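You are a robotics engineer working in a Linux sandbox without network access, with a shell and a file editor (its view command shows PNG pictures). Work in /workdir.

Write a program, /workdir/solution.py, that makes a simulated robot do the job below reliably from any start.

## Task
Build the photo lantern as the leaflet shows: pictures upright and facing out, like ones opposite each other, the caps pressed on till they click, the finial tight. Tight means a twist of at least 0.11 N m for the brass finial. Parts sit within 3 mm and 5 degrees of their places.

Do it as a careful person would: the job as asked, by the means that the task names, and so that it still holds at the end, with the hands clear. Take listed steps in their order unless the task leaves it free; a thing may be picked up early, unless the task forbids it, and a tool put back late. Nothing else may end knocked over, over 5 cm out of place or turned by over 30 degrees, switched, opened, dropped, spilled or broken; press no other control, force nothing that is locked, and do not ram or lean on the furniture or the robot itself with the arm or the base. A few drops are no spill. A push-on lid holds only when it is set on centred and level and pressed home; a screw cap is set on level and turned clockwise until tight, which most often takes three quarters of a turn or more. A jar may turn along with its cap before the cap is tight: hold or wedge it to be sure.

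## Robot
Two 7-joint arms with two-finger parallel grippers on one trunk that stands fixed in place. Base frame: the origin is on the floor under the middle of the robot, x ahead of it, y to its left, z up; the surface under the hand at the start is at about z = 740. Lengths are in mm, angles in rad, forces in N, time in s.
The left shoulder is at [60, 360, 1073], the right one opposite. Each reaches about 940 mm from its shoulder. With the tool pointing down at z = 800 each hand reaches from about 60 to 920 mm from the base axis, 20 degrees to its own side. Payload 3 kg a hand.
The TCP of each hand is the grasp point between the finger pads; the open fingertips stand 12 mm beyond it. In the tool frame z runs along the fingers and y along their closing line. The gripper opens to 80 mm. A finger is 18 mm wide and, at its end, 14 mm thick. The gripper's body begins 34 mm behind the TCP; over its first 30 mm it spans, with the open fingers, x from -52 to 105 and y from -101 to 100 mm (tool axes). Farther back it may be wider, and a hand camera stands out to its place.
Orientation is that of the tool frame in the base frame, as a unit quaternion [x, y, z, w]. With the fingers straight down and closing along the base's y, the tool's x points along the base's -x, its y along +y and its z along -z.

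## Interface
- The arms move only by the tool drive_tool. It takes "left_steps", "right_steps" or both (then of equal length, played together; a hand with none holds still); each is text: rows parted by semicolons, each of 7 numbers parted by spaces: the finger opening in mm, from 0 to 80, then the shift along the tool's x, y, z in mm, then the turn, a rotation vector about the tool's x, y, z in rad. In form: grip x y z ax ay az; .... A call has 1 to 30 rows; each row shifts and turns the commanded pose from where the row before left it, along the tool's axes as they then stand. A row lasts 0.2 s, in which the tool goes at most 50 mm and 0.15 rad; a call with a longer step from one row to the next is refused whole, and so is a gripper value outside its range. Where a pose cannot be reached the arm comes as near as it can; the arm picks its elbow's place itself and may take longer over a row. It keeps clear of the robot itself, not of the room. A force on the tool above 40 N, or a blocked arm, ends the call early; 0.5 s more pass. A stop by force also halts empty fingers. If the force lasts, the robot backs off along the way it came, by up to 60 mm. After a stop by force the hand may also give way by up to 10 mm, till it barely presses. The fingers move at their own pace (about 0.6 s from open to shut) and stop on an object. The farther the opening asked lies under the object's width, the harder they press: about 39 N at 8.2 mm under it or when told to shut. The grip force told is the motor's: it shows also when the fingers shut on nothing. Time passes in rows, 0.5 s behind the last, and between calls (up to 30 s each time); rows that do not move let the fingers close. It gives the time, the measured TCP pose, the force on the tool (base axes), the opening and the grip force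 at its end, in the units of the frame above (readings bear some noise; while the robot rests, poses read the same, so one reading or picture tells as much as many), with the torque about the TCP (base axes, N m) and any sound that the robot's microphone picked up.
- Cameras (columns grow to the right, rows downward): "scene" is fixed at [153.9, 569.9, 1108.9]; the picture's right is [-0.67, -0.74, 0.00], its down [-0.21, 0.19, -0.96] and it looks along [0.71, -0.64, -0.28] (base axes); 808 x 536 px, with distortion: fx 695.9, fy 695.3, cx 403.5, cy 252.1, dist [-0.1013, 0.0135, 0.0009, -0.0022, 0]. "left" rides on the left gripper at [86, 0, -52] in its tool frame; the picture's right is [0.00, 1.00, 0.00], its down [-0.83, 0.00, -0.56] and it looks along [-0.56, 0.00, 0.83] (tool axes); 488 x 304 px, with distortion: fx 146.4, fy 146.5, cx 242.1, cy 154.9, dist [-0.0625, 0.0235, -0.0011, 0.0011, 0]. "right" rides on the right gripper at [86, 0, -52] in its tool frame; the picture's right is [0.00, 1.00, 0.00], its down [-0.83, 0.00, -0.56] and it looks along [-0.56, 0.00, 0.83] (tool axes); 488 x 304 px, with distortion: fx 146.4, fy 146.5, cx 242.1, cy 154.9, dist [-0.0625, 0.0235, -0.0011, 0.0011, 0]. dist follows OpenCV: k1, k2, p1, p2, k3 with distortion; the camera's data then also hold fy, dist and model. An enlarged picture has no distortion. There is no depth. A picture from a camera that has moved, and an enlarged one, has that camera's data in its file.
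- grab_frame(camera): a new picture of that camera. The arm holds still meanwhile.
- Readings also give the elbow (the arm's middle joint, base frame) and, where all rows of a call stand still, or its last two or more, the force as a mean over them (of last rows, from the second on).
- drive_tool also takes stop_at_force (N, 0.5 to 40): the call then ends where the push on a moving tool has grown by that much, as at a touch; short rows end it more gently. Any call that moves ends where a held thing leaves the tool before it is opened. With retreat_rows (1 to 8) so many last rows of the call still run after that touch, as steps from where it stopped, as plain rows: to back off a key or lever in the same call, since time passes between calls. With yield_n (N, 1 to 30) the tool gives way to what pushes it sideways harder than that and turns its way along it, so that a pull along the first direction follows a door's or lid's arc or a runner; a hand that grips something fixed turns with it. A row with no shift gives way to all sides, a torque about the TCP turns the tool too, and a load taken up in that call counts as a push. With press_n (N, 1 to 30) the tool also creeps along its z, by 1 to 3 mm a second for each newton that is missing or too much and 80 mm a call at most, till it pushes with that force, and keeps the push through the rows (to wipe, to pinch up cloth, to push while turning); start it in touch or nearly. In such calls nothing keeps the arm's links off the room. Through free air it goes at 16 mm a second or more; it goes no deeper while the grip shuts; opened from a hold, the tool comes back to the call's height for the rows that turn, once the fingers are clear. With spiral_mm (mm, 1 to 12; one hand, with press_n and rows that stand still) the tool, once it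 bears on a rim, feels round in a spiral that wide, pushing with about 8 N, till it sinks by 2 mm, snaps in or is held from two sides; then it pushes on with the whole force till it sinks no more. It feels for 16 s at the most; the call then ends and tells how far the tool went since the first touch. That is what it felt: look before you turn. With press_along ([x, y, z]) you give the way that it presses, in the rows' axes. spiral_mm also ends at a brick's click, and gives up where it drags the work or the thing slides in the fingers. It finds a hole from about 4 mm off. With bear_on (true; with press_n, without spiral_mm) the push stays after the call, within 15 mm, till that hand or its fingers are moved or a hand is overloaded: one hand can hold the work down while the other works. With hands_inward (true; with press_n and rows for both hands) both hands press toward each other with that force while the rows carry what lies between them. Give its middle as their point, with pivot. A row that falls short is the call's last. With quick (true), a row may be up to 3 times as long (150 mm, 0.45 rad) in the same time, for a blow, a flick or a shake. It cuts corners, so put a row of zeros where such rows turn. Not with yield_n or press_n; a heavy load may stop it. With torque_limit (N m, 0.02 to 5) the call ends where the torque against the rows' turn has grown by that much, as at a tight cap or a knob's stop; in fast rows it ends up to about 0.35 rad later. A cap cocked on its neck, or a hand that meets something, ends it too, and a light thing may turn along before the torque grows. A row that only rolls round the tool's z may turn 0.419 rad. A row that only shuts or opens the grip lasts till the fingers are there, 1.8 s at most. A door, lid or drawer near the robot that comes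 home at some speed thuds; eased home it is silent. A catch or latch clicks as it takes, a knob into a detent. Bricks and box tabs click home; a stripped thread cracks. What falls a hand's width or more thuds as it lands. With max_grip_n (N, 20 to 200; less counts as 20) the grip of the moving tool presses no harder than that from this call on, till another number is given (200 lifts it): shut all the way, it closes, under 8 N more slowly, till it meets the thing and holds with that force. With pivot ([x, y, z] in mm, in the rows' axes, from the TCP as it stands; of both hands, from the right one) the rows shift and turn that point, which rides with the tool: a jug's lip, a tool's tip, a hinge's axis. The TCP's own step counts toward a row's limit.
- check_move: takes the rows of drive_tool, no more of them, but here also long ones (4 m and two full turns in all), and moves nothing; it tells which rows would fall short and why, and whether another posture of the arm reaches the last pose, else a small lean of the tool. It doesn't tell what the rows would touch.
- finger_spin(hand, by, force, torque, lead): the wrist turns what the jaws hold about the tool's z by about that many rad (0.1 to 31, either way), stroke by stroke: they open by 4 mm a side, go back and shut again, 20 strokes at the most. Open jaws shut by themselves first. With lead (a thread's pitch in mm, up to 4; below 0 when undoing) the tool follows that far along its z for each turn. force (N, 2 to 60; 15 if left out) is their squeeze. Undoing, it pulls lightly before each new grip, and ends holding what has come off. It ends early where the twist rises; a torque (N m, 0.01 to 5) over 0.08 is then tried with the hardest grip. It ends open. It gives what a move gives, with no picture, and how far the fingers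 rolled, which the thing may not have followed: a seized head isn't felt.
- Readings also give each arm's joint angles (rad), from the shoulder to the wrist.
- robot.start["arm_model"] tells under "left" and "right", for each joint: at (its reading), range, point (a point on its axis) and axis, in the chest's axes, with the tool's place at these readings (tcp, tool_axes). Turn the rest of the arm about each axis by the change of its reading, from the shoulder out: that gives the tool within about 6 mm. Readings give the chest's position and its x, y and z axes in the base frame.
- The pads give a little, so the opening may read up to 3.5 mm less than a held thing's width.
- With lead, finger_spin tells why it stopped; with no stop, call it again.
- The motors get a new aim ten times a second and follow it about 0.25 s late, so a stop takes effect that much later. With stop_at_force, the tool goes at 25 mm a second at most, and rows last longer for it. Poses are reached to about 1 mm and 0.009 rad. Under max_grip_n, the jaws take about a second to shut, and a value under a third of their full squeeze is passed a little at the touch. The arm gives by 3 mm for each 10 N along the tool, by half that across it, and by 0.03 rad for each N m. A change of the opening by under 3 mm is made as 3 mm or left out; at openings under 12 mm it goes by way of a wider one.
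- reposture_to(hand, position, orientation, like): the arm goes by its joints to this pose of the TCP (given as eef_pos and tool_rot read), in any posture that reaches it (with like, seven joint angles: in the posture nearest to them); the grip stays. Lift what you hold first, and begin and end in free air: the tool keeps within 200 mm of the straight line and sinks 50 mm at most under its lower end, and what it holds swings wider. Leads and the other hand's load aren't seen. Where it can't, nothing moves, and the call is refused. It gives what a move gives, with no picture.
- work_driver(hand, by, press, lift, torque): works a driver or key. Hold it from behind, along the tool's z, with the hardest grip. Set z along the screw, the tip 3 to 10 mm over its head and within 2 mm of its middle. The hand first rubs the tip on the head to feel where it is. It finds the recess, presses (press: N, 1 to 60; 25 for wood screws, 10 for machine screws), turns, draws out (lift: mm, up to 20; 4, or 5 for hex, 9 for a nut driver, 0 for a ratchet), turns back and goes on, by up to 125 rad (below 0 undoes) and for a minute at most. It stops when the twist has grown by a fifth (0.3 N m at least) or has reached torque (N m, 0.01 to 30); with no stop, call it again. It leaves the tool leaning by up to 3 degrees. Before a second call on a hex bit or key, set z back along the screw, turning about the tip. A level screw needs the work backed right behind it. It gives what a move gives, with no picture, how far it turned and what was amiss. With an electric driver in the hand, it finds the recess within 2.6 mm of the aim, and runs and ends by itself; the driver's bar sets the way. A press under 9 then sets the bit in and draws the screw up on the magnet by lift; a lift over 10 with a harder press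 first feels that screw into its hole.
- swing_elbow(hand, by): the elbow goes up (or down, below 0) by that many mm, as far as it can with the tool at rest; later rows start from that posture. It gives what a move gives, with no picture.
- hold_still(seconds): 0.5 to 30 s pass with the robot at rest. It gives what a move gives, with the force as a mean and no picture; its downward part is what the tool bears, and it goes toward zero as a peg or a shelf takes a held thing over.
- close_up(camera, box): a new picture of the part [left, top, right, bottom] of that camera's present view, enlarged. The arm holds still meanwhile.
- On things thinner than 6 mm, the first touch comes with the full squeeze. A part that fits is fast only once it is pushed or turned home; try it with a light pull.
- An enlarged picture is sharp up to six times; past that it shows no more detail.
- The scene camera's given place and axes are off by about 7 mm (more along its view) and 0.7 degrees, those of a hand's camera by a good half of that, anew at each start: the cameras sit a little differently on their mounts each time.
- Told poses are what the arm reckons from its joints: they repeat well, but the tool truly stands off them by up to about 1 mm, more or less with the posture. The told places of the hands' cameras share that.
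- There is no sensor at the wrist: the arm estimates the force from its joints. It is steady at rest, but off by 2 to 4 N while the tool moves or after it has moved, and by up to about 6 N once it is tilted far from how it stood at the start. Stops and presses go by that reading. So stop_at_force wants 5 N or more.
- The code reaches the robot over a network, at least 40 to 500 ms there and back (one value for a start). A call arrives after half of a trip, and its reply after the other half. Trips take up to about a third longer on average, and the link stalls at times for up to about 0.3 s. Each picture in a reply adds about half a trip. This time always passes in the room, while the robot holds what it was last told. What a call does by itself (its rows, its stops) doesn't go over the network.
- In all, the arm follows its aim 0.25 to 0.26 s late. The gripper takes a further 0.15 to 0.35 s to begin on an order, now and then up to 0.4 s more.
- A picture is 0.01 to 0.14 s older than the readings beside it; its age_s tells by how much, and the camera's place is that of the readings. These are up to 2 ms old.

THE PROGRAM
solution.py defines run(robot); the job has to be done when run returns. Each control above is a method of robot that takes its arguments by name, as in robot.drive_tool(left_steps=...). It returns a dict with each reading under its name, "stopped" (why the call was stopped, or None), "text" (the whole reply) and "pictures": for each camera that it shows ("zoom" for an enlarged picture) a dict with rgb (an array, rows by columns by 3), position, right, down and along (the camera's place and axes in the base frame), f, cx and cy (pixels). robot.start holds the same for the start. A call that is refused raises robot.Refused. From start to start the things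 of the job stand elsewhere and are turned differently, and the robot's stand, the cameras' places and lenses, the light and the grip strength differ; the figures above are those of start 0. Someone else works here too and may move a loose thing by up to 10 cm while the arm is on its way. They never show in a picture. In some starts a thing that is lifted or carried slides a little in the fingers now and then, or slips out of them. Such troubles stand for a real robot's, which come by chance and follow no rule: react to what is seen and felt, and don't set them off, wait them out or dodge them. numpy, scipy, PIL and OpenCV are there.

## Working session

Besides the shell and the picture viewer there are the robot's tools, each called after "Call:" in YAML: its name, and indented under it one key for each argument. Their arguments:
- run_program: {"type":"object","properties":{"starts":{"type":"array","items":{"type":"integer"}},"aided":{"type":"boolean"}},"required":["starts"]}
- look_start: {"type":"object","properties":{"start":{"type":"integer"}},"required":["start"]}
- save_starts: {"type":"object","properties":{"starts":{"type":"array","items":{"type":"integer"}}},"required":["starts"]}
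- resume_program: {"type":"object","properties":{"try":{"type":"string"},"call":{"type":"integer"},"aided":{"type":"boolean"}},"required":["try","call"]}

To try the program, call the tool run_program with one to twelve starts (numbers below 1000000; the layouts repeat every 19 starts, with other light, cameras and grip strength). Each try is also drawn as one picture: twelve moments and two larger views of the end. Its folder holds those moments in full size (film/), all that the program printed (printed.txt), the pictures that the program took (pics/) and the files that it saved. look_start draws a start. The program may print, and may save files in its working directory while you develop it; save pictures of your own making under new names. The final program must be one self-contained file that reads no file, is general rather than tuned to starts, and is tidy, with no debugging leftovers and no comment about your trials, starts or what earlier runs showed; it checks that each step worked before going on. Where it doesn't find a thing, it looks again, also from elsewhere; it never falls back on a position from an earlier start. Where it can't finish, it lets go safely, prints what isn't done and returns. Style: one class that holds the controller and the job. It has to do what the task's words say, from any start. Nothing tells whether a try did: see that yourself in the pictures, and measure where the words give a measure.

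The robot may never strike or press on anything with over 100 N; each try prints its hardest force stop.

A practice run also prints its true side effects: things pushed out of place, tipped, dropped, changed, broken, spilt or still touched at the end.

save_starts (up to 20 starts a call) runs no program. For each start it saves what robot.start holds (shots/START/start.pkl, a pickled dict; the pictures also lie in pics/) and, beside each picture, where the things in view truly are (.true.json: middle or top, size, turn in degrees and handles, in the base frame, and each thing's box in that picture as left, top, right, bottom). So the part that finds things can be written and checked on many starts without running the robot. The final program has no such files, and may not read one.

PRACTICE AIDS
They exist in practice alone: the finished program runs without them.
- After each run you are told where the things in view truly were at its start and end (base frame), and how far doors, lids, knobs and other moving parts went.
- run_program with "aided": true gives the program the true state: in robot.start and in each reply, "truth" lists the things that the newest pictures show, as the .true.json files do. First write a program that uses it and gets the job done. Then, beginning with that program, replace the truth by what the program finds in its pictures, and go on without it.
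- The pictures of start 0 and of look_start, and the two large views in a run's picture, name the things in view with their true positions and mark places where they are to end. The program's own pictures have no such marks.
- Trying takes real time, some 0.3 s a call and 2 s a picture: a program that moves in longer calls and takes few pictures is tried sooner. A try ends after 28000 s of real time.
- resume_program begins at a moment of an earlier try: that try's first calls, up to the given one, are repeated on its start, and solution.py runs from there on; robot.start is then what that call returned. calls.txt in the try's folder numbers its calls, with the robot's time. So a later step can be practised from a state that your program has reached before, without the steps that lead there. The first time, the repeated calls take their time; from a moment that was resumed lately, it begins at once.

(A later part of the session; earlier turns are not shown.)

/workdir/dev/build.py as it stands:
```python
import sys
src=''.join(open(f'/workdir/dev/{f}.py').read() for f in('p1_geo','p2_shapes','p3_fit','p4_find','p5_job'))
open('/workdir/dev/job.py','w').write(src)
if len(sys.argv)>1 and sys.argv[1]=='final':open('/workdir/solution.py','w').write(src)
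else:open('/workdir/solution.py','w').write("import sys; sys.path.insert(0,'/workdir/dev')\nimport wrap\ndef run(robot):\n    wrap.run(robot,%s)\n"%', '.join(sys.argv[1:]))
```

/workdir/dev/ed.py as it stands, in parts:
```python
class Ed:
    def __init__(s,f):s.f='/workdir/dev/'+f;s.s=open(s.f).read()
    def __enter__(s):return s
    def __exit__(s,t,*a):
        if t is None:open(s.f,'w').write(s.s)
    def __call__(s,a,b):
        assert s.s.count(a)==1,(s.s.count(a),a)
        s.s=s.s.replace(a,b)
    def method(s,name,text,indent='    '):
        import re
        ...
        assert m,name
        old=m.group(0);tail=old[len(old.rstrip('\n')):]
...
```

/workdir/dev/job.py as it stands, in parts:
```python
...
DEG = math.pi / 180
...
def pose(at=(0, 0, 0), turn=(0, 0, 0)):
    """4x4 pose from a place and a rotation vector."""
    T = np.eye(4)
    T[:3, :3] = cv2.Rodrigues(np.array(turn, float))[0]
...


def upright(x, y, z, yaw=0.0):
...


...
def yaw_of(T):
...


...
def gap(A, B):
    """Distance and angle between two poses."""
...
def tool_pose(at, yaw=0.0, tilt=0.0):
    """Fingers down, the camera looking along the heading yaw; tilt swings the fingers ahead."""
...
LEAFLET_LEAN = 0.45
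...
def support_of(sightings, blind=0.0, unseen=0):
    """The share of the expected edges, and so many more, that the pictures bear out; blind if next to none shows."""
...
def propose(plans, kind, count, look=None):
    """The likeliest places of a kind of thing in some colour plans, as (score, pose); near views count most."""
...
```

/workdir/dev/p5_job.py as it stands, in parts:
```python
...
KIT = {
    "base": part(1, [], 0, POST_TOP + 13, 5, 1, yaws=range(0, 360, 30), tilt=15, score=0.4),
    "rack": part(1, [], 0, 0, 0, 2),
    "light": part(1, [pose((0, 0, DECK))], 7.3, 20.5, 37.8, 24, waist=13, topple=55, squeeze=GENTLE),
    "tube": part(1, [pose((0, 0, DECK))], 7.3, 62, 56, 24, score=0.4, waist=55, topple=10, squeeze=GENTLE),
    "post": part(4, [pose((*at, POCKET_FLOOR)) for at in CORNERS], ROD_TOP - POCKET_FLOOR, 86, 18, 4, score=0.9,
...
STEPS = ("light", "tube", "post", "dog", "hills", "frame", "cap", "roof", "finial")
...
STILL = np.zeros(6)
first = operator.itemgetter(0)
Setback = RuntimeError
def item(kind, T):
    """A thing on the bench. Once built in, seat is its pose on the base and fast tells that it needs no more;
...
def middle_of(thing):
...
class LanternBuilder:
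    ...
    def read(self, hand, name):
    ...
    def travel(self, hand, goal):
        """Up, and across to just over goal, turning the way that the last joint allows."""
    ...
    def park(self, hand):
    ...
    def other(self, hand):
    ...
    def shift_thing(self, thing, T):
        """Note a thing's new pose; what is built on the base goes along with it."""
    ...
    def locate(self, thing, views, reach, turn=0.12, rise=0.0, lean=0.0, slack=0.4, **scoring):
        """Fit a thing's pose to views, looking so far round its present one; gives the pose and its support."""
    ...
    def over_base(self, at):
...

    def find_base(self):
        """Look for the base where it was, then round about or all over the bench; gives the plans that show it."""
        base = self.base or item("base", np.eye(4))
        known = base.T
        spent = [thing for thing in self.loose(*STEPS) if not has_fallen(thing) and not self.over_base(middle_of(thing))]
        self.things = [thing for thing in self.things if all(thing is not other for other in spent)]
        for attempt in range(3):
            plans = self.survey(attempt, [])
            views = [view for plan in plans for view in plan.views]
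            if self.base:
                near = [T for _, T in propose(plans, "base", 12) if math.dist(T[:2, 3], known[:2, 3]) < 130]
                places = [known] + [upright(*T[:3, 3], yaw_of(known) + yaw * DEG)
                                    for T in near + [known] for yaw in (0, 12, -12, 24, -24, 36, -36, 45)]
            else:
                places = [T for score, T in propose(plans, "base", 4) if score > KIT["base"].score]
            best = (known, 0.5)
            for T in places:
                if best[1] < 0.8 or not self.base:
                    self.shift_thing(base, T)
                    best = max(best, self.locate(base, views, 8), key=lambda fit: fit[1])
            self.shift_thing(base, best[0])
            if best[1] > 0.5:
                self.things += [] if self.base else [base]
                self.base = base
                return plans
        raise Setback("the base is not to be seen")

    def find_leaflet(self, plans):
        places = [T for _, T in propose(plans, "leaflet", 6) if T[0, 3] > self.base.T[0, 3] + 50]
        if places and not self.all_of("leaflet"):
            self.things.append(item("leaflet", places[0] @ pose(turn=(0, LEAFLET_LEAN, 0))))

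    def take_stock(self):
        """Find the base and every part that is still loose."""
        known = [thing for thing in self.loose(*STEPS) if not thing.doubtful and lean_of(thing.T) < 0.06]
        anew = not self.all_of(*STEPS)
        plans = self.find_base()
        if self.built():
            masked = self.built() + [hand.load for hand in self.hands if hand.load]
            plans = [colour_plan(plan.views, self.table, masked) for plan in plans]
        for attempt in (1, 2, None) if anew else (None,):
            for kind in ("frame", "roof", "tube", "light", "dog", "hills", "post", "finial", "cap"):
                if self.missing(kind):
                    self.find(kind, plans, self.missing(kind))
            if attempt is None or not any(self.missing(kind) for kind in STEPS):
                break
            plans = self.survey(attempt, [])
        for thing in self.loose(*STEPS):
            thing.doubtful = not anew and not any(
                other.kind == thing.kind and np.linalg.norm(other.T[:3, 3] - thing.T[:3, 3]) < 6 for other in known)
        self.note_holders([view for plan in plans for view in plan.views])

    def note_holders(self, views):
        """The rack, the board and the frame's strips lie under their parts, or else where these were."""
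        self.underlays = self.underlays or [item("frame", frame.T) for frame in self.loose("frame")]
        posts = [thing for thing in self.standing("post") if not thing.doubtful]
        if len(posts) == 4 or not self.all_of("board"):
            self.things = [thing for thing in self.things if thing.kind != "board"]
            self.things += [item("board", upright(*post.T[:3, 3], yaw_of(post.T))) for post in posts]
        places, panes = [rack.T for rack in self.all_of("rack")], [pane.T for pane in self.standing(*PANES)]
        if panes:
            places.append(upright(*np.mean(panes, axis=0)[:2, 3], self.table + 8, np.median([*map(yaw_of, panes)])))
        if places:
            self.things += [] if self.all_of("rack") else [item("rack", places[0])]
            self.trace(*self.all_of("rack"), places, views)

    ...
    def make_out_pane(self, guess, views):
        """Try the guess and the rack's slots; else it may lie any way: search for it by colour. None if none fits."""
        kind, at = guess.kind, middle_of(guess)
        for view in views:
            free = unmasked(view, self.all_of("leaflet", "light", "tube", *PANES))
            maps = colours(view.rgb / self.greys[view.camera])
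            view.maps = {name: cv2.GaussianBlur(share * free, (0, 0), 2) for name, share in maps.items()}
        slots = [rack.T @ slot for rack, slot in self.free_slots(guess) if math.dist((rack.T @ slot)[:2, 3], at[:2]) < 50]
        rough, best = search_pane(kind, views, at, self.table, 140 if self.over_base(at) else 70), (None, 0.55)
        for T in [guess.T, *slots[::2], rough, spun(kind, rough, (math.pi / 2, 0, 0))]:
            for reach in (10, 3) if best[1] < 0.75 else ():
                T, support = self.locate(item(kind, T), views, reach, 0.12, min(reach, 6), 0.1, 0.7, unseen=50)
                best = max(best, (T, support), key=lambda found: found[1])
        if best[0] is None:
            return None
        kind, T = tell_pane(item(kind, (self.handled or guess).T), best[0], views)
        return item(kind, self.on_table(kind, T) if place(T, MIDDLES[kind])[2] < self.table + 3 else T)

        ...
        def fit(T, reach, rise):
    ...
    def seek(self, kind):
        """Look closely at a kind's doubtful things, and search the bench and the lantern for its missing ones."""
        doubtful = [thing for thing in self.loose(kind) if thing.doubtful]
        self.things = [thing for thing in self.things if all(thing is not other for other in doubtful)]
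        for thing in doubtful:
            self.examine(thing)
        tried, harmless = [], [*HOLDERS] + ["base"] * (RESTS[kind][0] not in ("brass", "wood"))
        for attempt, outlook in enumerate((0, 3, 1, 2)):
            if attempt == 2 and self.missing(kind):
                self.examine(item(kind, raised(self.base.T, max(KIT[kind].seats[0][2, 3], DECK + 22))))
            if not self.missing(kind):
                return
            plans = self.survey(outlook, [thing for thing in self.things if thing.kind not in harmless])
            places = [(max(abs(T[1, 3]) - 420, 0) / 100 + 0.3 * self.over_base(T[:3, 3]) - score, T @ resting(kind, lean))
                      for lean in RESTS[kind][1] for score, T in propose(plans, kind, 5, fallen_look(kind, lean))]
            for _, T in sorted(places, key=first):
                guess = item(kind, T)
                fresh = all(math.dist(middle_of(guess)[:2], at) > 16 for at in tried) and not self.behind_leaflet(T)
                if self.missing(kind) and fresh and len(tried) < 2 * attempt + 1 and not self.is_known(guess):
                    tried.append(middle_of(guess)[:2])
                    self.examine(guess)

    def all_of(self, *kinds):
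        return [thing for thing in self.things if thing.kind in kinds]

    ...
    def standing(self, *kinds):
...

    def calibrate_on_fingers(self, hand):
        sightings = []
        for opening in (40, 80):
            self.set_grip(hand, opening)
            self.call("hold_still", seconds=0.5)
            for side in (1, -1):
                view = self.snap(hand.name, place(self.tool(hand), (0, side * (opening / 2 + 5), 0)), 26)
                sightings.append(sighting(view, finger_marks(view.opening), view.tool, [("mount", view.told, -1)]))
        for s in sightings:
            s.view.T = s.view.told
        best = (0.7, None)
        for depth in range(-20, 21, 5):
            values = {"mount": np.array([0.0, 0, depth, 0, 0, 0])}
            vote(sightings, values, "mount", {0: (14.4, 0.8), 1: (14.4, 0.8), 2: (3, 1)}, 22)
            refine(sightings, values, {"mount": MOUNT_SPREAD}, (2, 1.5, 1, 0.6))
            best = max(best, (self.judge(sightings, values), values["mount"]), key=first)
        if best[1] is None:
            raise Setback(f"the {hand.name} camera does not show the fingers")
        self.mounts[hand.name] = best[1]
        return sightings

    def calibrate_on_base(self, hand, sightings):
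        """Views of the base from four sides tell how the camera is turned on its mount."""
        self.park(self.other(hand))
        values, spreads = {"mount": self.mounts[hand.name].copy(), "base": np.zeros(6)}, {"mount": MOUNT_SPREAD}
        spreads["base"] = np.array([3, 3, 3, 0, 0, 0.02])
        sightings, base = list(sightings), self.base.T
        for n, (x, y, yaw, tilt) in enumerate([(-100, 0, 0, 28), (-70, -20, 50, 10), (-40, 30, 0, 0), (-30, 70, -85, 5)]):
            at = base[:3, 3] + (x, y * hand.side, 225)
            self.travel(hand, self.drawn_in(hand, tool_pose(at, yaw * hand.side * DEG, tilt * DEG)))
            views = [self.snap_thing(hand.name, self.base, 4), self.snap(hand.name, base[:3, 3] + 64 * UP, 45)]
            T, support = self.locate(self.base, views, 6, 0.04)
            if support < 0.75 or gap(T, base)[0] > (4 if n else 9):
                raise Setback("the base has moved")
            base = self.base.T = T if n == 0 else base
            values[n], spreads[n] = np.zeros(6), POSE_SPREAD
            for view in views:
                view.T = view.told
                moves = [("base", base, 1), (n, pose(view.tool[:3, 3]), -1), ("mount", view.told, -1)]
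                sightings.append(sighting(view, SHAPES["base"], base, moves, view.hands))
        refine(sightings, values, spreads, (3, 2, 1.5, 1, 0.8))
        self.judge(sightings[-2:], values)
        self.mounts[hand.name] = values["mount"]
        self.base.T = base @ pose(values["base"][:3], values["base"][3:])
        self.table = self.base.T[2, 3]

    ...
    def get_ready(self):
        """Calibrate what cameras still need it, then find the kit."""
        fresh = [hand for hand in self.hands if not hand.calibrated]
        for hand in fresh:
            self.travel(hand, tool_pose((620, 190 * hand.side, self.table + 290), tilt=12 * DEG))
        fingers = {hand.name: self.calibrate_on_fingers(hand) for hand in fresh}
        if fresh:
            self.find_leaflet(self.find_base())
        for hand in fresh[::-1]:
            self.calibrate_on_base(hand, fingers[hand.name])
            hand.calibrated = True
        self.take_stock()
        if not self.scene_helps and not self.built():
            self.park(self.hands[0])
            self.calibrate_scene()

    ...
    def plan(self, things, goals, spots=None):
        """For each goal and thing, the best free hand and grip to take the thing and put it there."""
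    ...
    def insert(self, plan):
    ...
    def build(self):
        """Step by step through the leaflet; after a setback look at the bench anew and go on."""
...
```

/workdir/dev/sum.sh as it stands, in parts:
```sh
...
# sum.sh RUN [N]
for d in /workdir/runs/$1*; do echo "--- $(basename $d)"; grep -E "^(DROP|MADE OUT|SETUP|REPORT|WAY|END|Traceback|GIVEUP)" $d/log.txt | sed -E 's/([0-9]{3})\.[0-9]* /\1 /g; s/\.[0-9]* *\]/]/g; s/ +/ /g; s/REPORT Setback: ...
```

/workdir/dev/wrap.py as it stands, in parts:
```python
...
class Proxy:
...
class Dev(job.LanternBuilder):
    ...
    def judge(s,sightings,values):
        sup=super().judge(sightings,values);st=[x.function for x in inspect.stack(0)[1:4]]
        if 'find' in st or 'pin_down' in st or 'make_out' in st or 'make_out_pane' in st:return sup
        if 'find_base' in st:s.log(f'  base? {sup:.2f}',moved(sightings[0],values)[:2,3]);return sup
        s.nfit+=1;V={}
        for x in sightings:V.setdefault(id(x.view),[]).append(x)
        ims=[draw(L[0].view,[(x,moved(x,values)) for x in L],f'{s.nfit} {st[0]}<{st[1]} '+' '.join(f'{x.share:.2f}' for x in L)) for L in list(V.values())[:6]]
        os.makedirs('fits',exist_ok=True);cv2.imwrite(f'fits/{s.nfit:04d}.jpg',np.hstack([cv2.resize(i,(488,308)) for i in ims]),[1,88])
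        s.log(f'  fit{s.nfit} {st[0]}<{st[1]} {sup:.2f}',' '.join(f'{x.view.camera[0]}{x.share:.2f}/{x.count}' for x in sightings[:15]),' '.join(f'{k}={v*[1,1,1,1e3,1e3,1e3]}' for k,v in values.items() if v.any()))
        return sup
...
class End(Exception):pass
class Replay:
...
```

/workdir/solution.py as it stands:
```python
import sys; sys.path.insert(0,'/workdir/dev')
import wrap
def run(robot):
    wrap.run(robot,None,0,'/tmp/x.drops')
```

View /tmp/a.png

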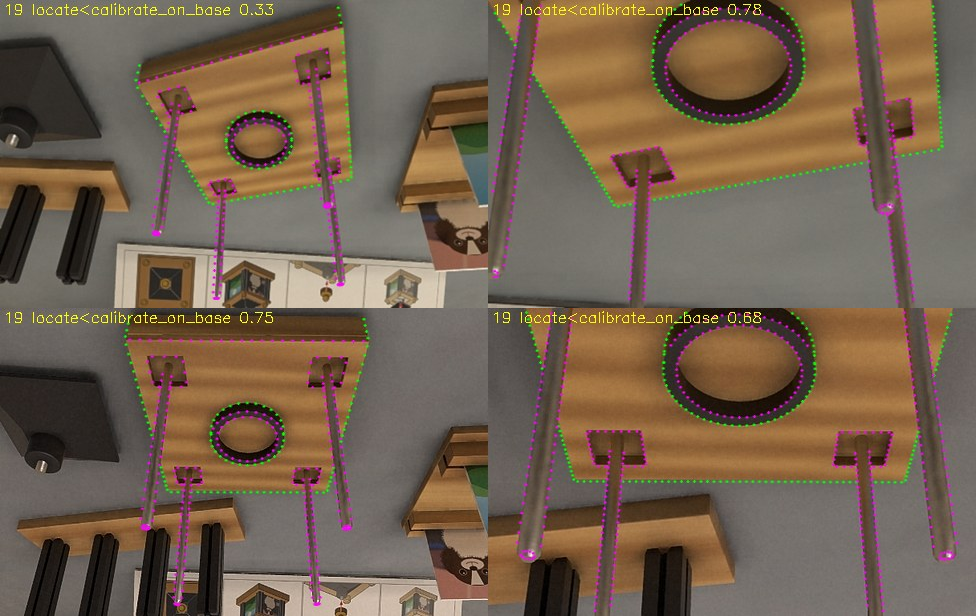

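```bash
cd /workdir/dev; grep -h "^REPORT Setback" ../runs/04[3-9]*/log.txt ../runs/050*/log.txt | sed -E 's/ \| call.*//; s/REPORT Setback: //' | sort | uniq -c | sort -rn | cut -c1-130; cat > /tmp/fb.py <<'E'
import sys;sys.path.insert(0,'/workdir/dev')
from wrap import *
class Stop(Exception):pass
class D(Dev):
    def survey(s,a,m):
        plans=super().survey(a,m);views=[v for p in plans for v in p.views];out=[]
        for score,T in propose(plans,'base',4):
            r=[s.locate(item('base',T),views,8,slack=k,rise=z)[1] for k,z in((.4,0),(1.2,2))]
            out.append(f'({T[0,3]:.0f},{T[1,3]:.0f}) c{score:.2f} {r[0]:.2f} {r[1]:.2f}')
        print(run[-3:],' | '.join(out[:3]),flush=True);raise End('')
    def judge(s,a,b):return support_of(a)
import io,contextlib
for d in sorted(glob.glob('/workdir/runs/04[69]*/rec.txt')+glob.glob('/workdir/runs/050*/rec.txt'))[int(sys.argv[1])::2]:
    run=d.split('/')[3]
    R=Replay(run,0);os.chdir('/workdir/runs/rep');b=D(Proxy(R))
    try:b.build()
    except End as e:
        if str(e):print(run,e)
E
(python3 /tmp/fb.py 0 > /tmp/g1.txt & python3 /tmp/fb.py 1 > /tmp/g2.txt; wait); sort /tmp/g1.txt /tmp/g2.txt
```

```text
     49 the post has slipped out.
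     42 the hills has slipped out.
     35 the dog has slipped out.
     18 no grip reaches the post.
     14 no roof stands ready to be taken.
     11 no grip reaches the hills.
      8 the tube has slipped out.
      8 the cap has slipped out.
      8 no post stands ready to be taken.
      7 the hand does not get down to the cap.
      7 the frame has slipped out.
      6 the roof is not where it was.
      6 the roof has slipped out.
      6 the rack is not where it was.
      6 the post is not in the lantern.
      6 the hand does not get down to the hills.
      6 the finial has slipped out.
      6 the base has moved.
      6 no hills stands ready to be taken.
      6 no dog stands ready to be taken.
      6 no cap stands ready to be taken.
      5 the right camera does not show the fingers.
      5 the post is not where it was.
      5 the light is not where it was.
      5 the light has slipped out.
      5 the hills is not in the lantern.
      5 the hills had to be set down.
      5 the finial is not in the lantern.
      5 the dog does not go in.
      5 reposture_to was refused: it found no way there; nothing moved.
      5 no grip reaches the dog.
      4 the hills does not go in.
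      4 the hand does not get down to the dog.
      4 the dog is not where it was.
      4 no finial stands ready to be taken.
      3 the hills is not where it was.
      3 the finial does not sit in its seat.
      3 the fingers missed the hills.
      3 the fingers missed the dog.
      3 the dog is not in the lantern.
      3 the cap is not where it was.
      3 the cap is not in the lantern.
      3 stopped on the way: the arm touched something.
      3 no grip reaches the roof.
      2 the roof is not in the lantern.
      2 the light is not in the lantern.
      2 the hand does not get down to the post.
      2 the hand does not get down to the frame.
      2 the frame is not in the lantern.
      2 the finial is not fast.
      2 the dog had to be set down.
      2 the base is not where it was.
      2 stopped on the way: stopped in row 13 (right hand): the arm was blocked (forearm on something outside); the commanded pose
      2 stopped on the way: stopped in row 12 (right hand): the arm was blocked (forearm on something outside); the commanded pose
      2 stopped on the way: stopped in row 11 (right hand): the arm was blocked (forearm on something outside); the commanded pose
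      2 no frame stands ready to be taken.
      1 the tube is not in the lantern.
      1 the hills is not in the fingers as it should be.
      1 the hand does not get down to the roof.
      1 the hand does not get down to the finial.
      1 the frame is not where it was.
      1 the finial is not where it was.
      1 the fingers missed the light.
      1 the cap is not fast.
      1 the base is not to be seen.
      1 stopped on the way: stopped in row 9 (right hand): the arm was blocked (forearm on something outside); the commanded pose 
      1 stopped on the way: stopped in row 24 (right hand): the arm was blocked; the commanded pose is now the measured one.
      1 stopped on the way: stopped in row 12 (right hand): the arm was blocked; the commanded pose is now the measured one.
      1 stopped on the way: stopped (right hand): the force on the tool passed its limit at 50 N (the readings are from after the 
046_start144 21 drive_tool close_up
140 (756,30) c1.19 0.95 0.97 | (790,234) c0.75 0.21 0.22 | (1016,-52) c0.72 0.16 0.15
141 (756,26) c1.19 0.98 0.99 | (912,-246) c0.73 0.08 0.11 | (918,-160) c0.72 0.12 0.10
142 (714,12) c1.17 0.63 0.69 | (866,-240) c0.68 0.09 0.10 | (708,-300) c0.67 0.23 0.26
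143 (708,24) c1.17 0.92 0.97 | (766,282) c0.75 0.21 0.24 | (854,-178) c0.71 0.07 0.12
145 (760,4) c1.14 0.45 0.58 | (1010,-130) c0.73 0.12 0.13 | (846,-194) c0.70 0.11 0.11
146 (708,30) c1.23 0.91 0.94 | (772,272) c0.75 0.12 0.13 | (772,204) c0.69 0.29 0.31
147 (738,6) c1.14 0.83 0.95 | (760,226) c0.74 0.13 0.14 | (760,162) c0.71 0.10 0.14
148 (768,2) c1.13 0.85 0.95 | (1020,-170) c0.75 0.16 0.19 | (866,-198) c0.70 0.13 0.16
149 (762,-4) c1.15 0.83 0.97 | (866,-256) c0.70 0.21 0.22 | (884,-172) c0.69 0.14 0.19
150 (708,46) c1.16 0.64 0.75 | (1024,-232) c0.74 0.08 0.08 | (1024,-174) c0.71 0.09 0.10
151 (730,38) c1.17 0.90 0.94 | (762,-290) c0.73 0.15 0.19 | (1026,-158) c0.71 0.11 0.11
152 (762,22) c1.07 0.64 0.72 | (778,282) c0.77 0.03 0.05 | (714,-312) c0.70 0.22 0.25
153 (718,32) c1.22 0.58 0.75 | (778,318) c0.74 0.03 0.08 | (1038,-42) c0.73 0.18 0.19
154 (714,32) c1.18 0.94 0.98 | (798,210) c0.71 0.18 0.20 | (842,-188) c0.69 0.07 0.08
155 (714,22) c1.23 0.95 0.97 | (794,282) c0.82 0.11 0.12 | (1058,-52) c0.67 0.23 0.18
156 (764,20) c1.18 0.82 0.92 | (846,-202) c0.69 0.10 0.11 | (808,278) c0.69 0.19 0.20
157 (728,14) c1.15 0.49 0.68 | (790,298) c0.76 0.02 0.03 | (886,-158) c0.75 0.22 0.23
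158 (708,36) c1.11 0.64 0.83 | (772,280) c0.69 0.06 0.09 | (980,-172) c0.68 0.07 0.14
159 (758,32) c1.20 0.99 1.00 | (792,236) c0.74 0.21 0.24 | (854,-190) c0.71 0.14 0.15
160 (754,26) c1.16 0.84 0.86 | (774,210) c0.72 0.17 0.21 | (774,276) c0.71 0.08 0.12
161 (712,14) c1.13 0.53 0.72 | (1058,-40) c0.74 0.17 0.23 | (868,-156) c0.71 0.11 0.11
162 (708,26) c1.20 0.93 0.95 | (766,280) c0.75 0.25 0.32 | (852,-176) c0.71 0.06 0.08
163 (720,22) c1.15 0.77 0.93 | (866,-194) c0.73 0.18 0.21 | (792,264) c0.70 0.06 0.09
164 (762,4) c1.14 0.58 0.62 | (1010,-130) c0.70 0.20 0.20 | (846,-192) c0.68 0.10 0.06
165 (708,30) c1.22 0.65 0.93 | (770,272) c0.74 0.21 0.23 | (860,-216) c0.69 0.11 0.13
166 (734,6) c1.14 0.47 0.63 | (880,-48) c0.70 0.27 0.28 | (754,228) c0.70 0.20 0.23
167 (764,2) c1.06 0.50 0.59 | (1020,-172) c0.70 0.20 0.19 | (866,-196) c0.67 0.09 0.11
168 (760,-2) c1.16 0.99 1.00 | (862,-256) c0.70 0.07 0.14 | (884,-170) c0.68 0.13 0.15
169 (710,46) c1.11 0.48 0.71 | (1028,-232) c0.75 0.06 0.07 | (826,216) c0.73 0.20 0.26
170 (730,36) c1.21 0.88 0.96 | (760,-296) c0.71 0.21 0.27 | (782,294) c0.67 0.08 0.08
171 (760,20) c1.08 0.75 0.96 | (776,280) c0.75 0.04 0.07 | (882,-134) c0.70 0.13 0.14
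172 (716,34) c1.13 0.63 0.69 | (736,-314) c0.72 0.47 0.47 | (782,318) c0.70 0.04 0.06
173 (712,30) c1.21 0.93 0.97 | (1046,-202) c0.70 0.08 0.12 | (796,208) c0.70 0.17 0.20
174 (712,22) c1.24 0.65 0.77 | (792,282) c0.84 0.21 0.27 | (824,198) c0.70 0.14 0.16
175 (766,22) c1.17 0.72 0.96 | (1024,20) c0.74 0.18 0.19 | (852,-200) c0.72 0.16 0.17
```

```bash
cd /workdir/dev; python3 - <<'E'
from ed import Ed
with Ed('p5_job.py') as e:
    e.method('find_base','''    def spot_base(self):
        """Find the bare base by its colours and edges anywhere on the bench, and the leaflet behind it."""
        for attempt in range(3):
            plans = self.survey(attempt, [])
            views = [view for plan in plans for view in plan.views]
            fits = [(score, *self.locate(item("base", T), views, 8, slack=1.2))
                    for score, T in propose(plans, "base", 4)]
            for score, T, support in sorted(fits, key=lambda fit: -fit[0] - fit[2]):
                if score + support > KIT["base"].score:
                    self.base = item("base", T)
                    behind = [U for _, U in propose(plans, "leaflet", 6) if U[0, 3] > T[0, 3] + 50]
                    self.things = [self.base] + [item("leaflet", U @ pose(turn=(0, LEAFLET_LEAN, 0))) for U in behind[:1]]
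                    return
        raise Setback("the base is not to be seen")

    def find_base(self):
        """Look for the base where it was, then round about; gives the plans that show it."""
        known = self.base.T
        for attempt in range(3):
            plans = self.survey(attempt, [])
            views = [view for plan in plans for view in plan.views]
            near = [T for _, T in propose(plans, "base", 12) if math.dist(T[:2, 3], known[:2, 3]) < 130]
            best = (known, 0.5)
            for T in [known] + [upright(*T[:3, 3], yaw_of(known) + yaw * DEG)
                                for T in near + [known] for yaw in (0, 12, -12, 24, -24, 36, -36, 45)]:
                if best[1] < 0.8:
                    self.shift_thing(self.base, T)
                    best = max(best, self.locate(self.base, views, 8), key=second)
            self.shift_thing(self.base, best[0])
            if best[1] > 0.5:
                return plans
        raise Setback("the base is not to be seen")
''')
    e.method('find_leaflet','')
    e('''        anew = not self.all_of(*STEPS)
        plans = self.find_base()
''','''        anew = not self.all_of(*STEPS)
        self.forget([thing for thing in self.standing(*STEPS) if not self.over_base(middle_of(thing))])
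        plans = self.find_base()
''')
    e('''    def all_of(self, *kinds):''','''    def forget(self, things):
        self.things = [thing for thing in self.things if all(thing is not other for other in things)]

    def all_of(self, *kinds):''')
    e('''        self.things = [thing for thing in self.things if all(thing is not other for other in doubtful)]
''','''        self.forget(doubtful)
''')
    e('''            self.things = [thing for thing in self.things if thing.kind != "board"]
''','''            self.forget(self.all_of("board"))
''')
    e('first = operator.itemgetter(0)','first, second = operator.itemgetter(0), operator.itemgetter(1)')
    e('tilt=15, score=0.4),','tilt=15, score=1.4),')
    e('''            T, support = self.locate(self.base, views, 6, 0.04)
            if support < 0.75 or gap(T, base)[0] > (4 if n else 9):
''','''            T, support = self.locate(self.base, views, 8, 0.04, slack=1.2)
            if support < 0.5 or n and gap(T, base)[0] > 8:
''')
    e('''        self.judge(sightings[-2:], values)
''','''        if min(self.judge(sightings[n:n + 2], values) for n in range(4, 12, 2)) < 0.75:
            raise Setback("the views of the base do not agree")
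''')
    e('''        for hand in fresh:
            self.travel(hand, tool_pose((620, 190 * hand.side, self.table + 290), tilt=12 * DEG))
        fingers = {hand.name: self.calibrate_on_fingers(hand) for hand in fresh}
        if fresh:
            self.find_leaflet(self.find_base())
''','''        fingers = {hand.name: self.calibrate_on_fingers(hand) for hand in fresh}
        if fresh:
            self.spot_base()
''')
    e('''    def calibrate_on_fingers(self, hand):
        sightings = []
''','''    def calibrate_on_fingers(self, hand):
        """Views of the finger pads tell where the camera sits on its mount; gives their sightings."""
        self.park(self.other(hand))
        self.travel(hand, tool_pose((620, 190 * hand.side, self.table + 290), tilt=12 * DEG))
        sightings = []
''')
s=open('p5_job.py').read().replace('key=lambda fit: fit[1]','key=second').replace('key=lambda found: found[1]','key=second').replace('\n\n\n    def','\n\n    def');open('p5_job.py','w').write(s)
with Ed('wrap.py') as e:
    e("if 'find' in st or 'pin_down' in st","if 'calibrate_on_fingers' in st and sup<.8:return sup\n        if 'trace' in st and sup<.5:return sup\n        if 'find' in st or 'pin_down' in st")
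E
python3 build.py; for s in 167 170; do ./sum.sh 050_start$s 75 | grep -v "^SETUP none" | cut -c1-135; done
```

```text
--- 050_start167
DROP post 3 of 14
the post has slipped out. #283
SAW post at [ 827 -307 797] #315 None
SAW post at [ 846 -310 785] #343 None
SAW post at [ 940 -346 748] #375 post [ 938 -343 749] lean 90 head 172 sup 0.70 fit65
SETUP post right cost 13.4 yaw 172 tilt -30 at [ 912 -340 755] > yaw -30 tilt 60 at [620 140 811] lean 0 None
SAW post at [626 136 786] #455 post [627 136 786] lean 0 head 102 sup 0.77 fit76
WAY hills [-40. 0. 0]
DROP dog 6 of 11
the dog has slipped out. #597
SAW dog at [766 62.92 928] #631 None
SAW dog at [786 194 782] #664 None
SAW dog at [964 158 782] #698 None
SAW dog at [758 144 782] #712 None
SAW dog at [765 2.72 828] #726 None
SAW dog at [818 462 782] #759 None
SAW dog at [698 468 782] #773 None
SAW dog at [802 206 782] #807 None
SAW dog at [822 186 771] #821 None
SAW hills at [850 254 790 ] #835 hills [851 254 791] lean 4 head 176 sup 0.83 fit100
no dog stands ready to be taken. #835
SAW dog at [624 420 771] #885 None
SAW dog at [964 158 782] #919 None
SAW dog at [758 148 782] #933 None
SAW dog at [765 3.01 829] #947 None
SAW dog at [780 184 782] #980 None
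SAW dog at [962 178 741] #994 None
SAW dog at [802 206 782] #1028 None
SAW dog at [822 186 771] #1042 None
SAW hills at [850 254 790] #1056 hills [851 254 791] lean 4 head 176 sup 0.83 fit101
no dog stands ready to be taken. #1056
SAW dog at [784 194 782] #1106 None
SAW dog at [964 158 782] #1140 None
SAW dog at [960 128 782] #1154 None
SAW dog at [765 2.9 829] #1168 None
SAW dog at [588 464 771] #1201 None
SAW dog at [698 468 782] #1215 None
SAW dog at [896 376 771] #1249 None
SAW dog at [950 414 741] #1263 None
SAW hills at [850 254 790] #1277 hills [851 254 791] lean 4 head 176 sup 0.83 fit102
no dog stands ready to be taken. #1277
SAW dog at [786 196 782] #1327 None
SAW dog at [966 168 782] #1361 None
SAW dog at [962 132 782] #1375 None
SAW dog at [765 2.77 829] #1389 None
SAW dog at [956 228 771] #1422 None
SAW dog at [938 188 782] #1436 None
SAW dog at [822 186 771] #1470 None
SAW dog at [814 216 771] #1484 dog [761 158 786] lean 90 head -97 sup 0.76 fit103
SAW hills at [850 254 790] #1498 hills [851 254 791] lean 4 head 176 sup 0.83 fit103
SETUP options relocate:4 152/160/160 shift_lantern:16 162/163/163 push:2 183/187
SETUP clear hills left [747 151 790] > [764 264 832]
the rack is not where it was. #1518
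the hills had to be set down. #1546
GIVEUP dog
SAW dog at [761 158 786] #1580 dog [792 155 758] lean 89 head 83 sup 0.83 fit109
SAW hills at [840 255 790] #1594 hills [840 255 791] lean 0 head -164 sup 0.86 fit109
SAW hills at [684 158 771] #1626 hills [691 156 753] lean 107 head 172 sup 0.84 fit109
DROP hills 0 of 15
the hills has slipped out. #1639
SAW dog at [792 155 758] #1673 dog [792 155 758] lean 90 head 83 sup 0.79 fit113
SAW hills at [691 156 753] #1687 hills [691 156 753 ] lean 107 head 172 sup 0.83 fit113
SAW hills at [870 244 771] #1720 hills [890 248 752] lean 106 head -8 sup 0.83 fit113
SETUP hills right cost 15.1 yaw 173 tilt -52 at [670 159 763] > yaw -7 tilt 55 at [720 158 808] lean 107 rack
SAW hills at [736 156 791] #1795 hills [737 156 791] lean 0 head -111 sup 0.84 fit118
SETUP hills left cost 40.3 yaw -188 tilt -19 at [878 250 772] > yaw 45 tilt -35 at [632 172 756 ] lean 90 None
SAW hills at [620 159 745 ] #1890 hills [619 159 741] lean 90 head -135 sup 0.73 fit129
SETUP hills left cost 7.2 yaw -135 tilt -50 at [595 136 756] > yaw -7 tilt 40 at [721 157 823] lean 90 rack
SAW hills at [736 155 791] #1993 hills [736 156 791] lean 0 head -50 sup 0.80 fit139
DROP hills 6 of 12
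the hills has slipped out. #2006
SAW dog at [792 155 758] #2040 dog [792 156 758] lean 89 head 83 sup 0.82 fit143
SAW hills at [752 48.32 929] #2054 None
SAW hills at [698 276 741] #2087 hills [704 269 753] lean 107 head 172 sup 0.87 fit143
--- 050_start170
DROP post 4 of 13
the post has slipped out. #266
SAW post at [ 890 -150 797] #298 post [ 890 -149 798] lean 0 head 144 sup 0.77 fit63
DROP dog 0 of 11
the dog has slipped out. #458
SAW dog at [846 180 770] #511 dog [869 185 752] lean 107 head -13 sup 0.80 fit90
SETUP dog left cost 42.8 yaw -193 tilt -23 at [889 181 762] > yaw 60 tilt -40 at [611 265 756] lean 90 None
SAW dog at [620 279 744] #547 dog [619 278 740] lean 90 head -120 sup 0.72 fit92
SETUP dog left cost 7.1 yaw -120 tilt -50 at [611 264 756] > yaw -13 tilt 40 at [745 330 807] lean 90 rack
SAW dog at [761 326 791 ] #610 dog [761 326 791 ] lean 0 head 175 sup 0.80 fit98
DROP hills 6 of 13
the hills has slipped out. #681
SAW hills at [736 72. 782] #733 None
SAW hills at [700 106 782] #767 None
SAW hills at [708 76. 782] #781 None
SAW hills at [731 37.27 828] #795 hills [731 76.58 802] lean 90 head 151 sup 0.75 fit110
SETUP options relocate:4 165/165/165 shift_lantern:1 178
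SETUP clear cap left [629 111 747] > [660 280 755]
SAW cap at [660 280 747] #878 cap [660 279 747] lean 0 head 138 sup 0.77 fit121
SETUP options relocate:2 164/164 shift_lantern:1 177
SETUP clear cap left [635 27.94 747] > [620 320 755]
SAW cap at [620 320 747] #904 cap [620 319 747] lean 1 head 153 sup 0.78 fit123
SETUP options shift_lantern:1 176
SETUP lantern [ 35. -60.62 0] ['roof', 'cap']
SETUP clear roof right [ 760 -103 766] > [ 640 -220 782]
SAW roof at [ 640 -219 767 ] #933 roof [ 639 -220 766] lean 0 head 83 sup 0.74 fit125
SETUP options shift_lantern:1 171
SETUP lantern [ 35. -60.62 0] ['cap']
SETUP clear cap right [692 -73.92 747] > [ 620 -360 755]
SAW cap at [ 620 -360 747] #958 cap [ 619 -360 747] lean 1 head 80 sup 0.72 fit127
SETUP options shift_lantern:1 166
SETUP lantern [ 35. -60.62 0] []
WAY post [ 35. -60.62 0]
SAW hills at [731 76.58 802] #1004 None
SAW hills at [762 40. 782] #1037 hills [755 44.29 799] lean 12 head -128 sup 0.60 fit130
SETUP options shift_lantern:2 166/168
SETUP lantern [ 22.5 -38.97 0] []
WAY post [ 22.5 -38.97 0]
SAW hills at [755 44.29 799] #1081 None
SAW hills at [698 468 782] #1114 None
SAW hills at [744 10. 782] #1149 None
SAW hills at [898 90. 770] #1163 None
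SAW hills at [769 -24.03 828 ] #1180 None
SAW hills at [774 16. 782] #1215 None
SAW hills at [754 42. 782] #1229 None
SAW hills at [798 462 782] #1264 None
SAW hills at [844 462 782] #1278 None
no hills stands ready to be taken. #1278
SAW hills at [698 468 782] #1328 None
SAW hills at [744 10. 782] #1363 None
SAW hills at [752 40. 782] #1377 hills [777 14.72 803] lean 90 head -43 sup 0.82 fit134
SETUP options
no grip reaches the hills. #1377
SAW hills at [777 14.72 803] #1410 hills [776 14.76 802] lean 90 head -43 sup 0.81 fit135
SETUP options
no grip reaches the hills. #1410
SAW hills at [776 14.76 802] #1443 hills [776 14.8 803] lean 90 head -43 sup 0.83 fit136
SETUP options
no grip reaches the hills. #1443
SAW hills at [776 14.8 803] #1476 hills [776 14.79 803] lean 90 head -43 sup 0.80 fit137
SETUP options
no grip reaches the hills. #1476
GIVEUP hills
REPORT The lantern is built. #1480
END real 2266 cpu 312
```

```bash
cd /workdir/dev && ls && wc -l p*.py && cat ../solution.py | head -20 && ls ../runs | tail -15
```

```text
__pycache__
around.sh
bak
bak2
bak3
bak4
bak5
bak6
build.py
ed.py
fits.py
job.py
kin.py
layouts.pkl
lib.py
lk.py
mont.py
off.py
p1_geo.py
p2_shapes.py
p3_fit.py
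p4_find.py
p5_job.py
p5_old.py
rec.py
sum.sh
sv.py
t4.py
top.py
undef.py
virt.py
wrap.py
   210 p1_geo.py
   122 p2_shapes.py
   163 p3_fit.py
   194 p4_find.py
  1678 p5_job.py
   973 p5_old.py
  3340 total
import sys; sys.path.insert(0,'/workdir/dev')
import wrap
def run(robot):
    wrap.run(robot,)
049_start162
049_start163
050_start164
050_start165
050_start166
050_start167
050_start168
050_start169
050_start170
050_start171
050_start172
050_start173
050_start174
050_start175
rep
```

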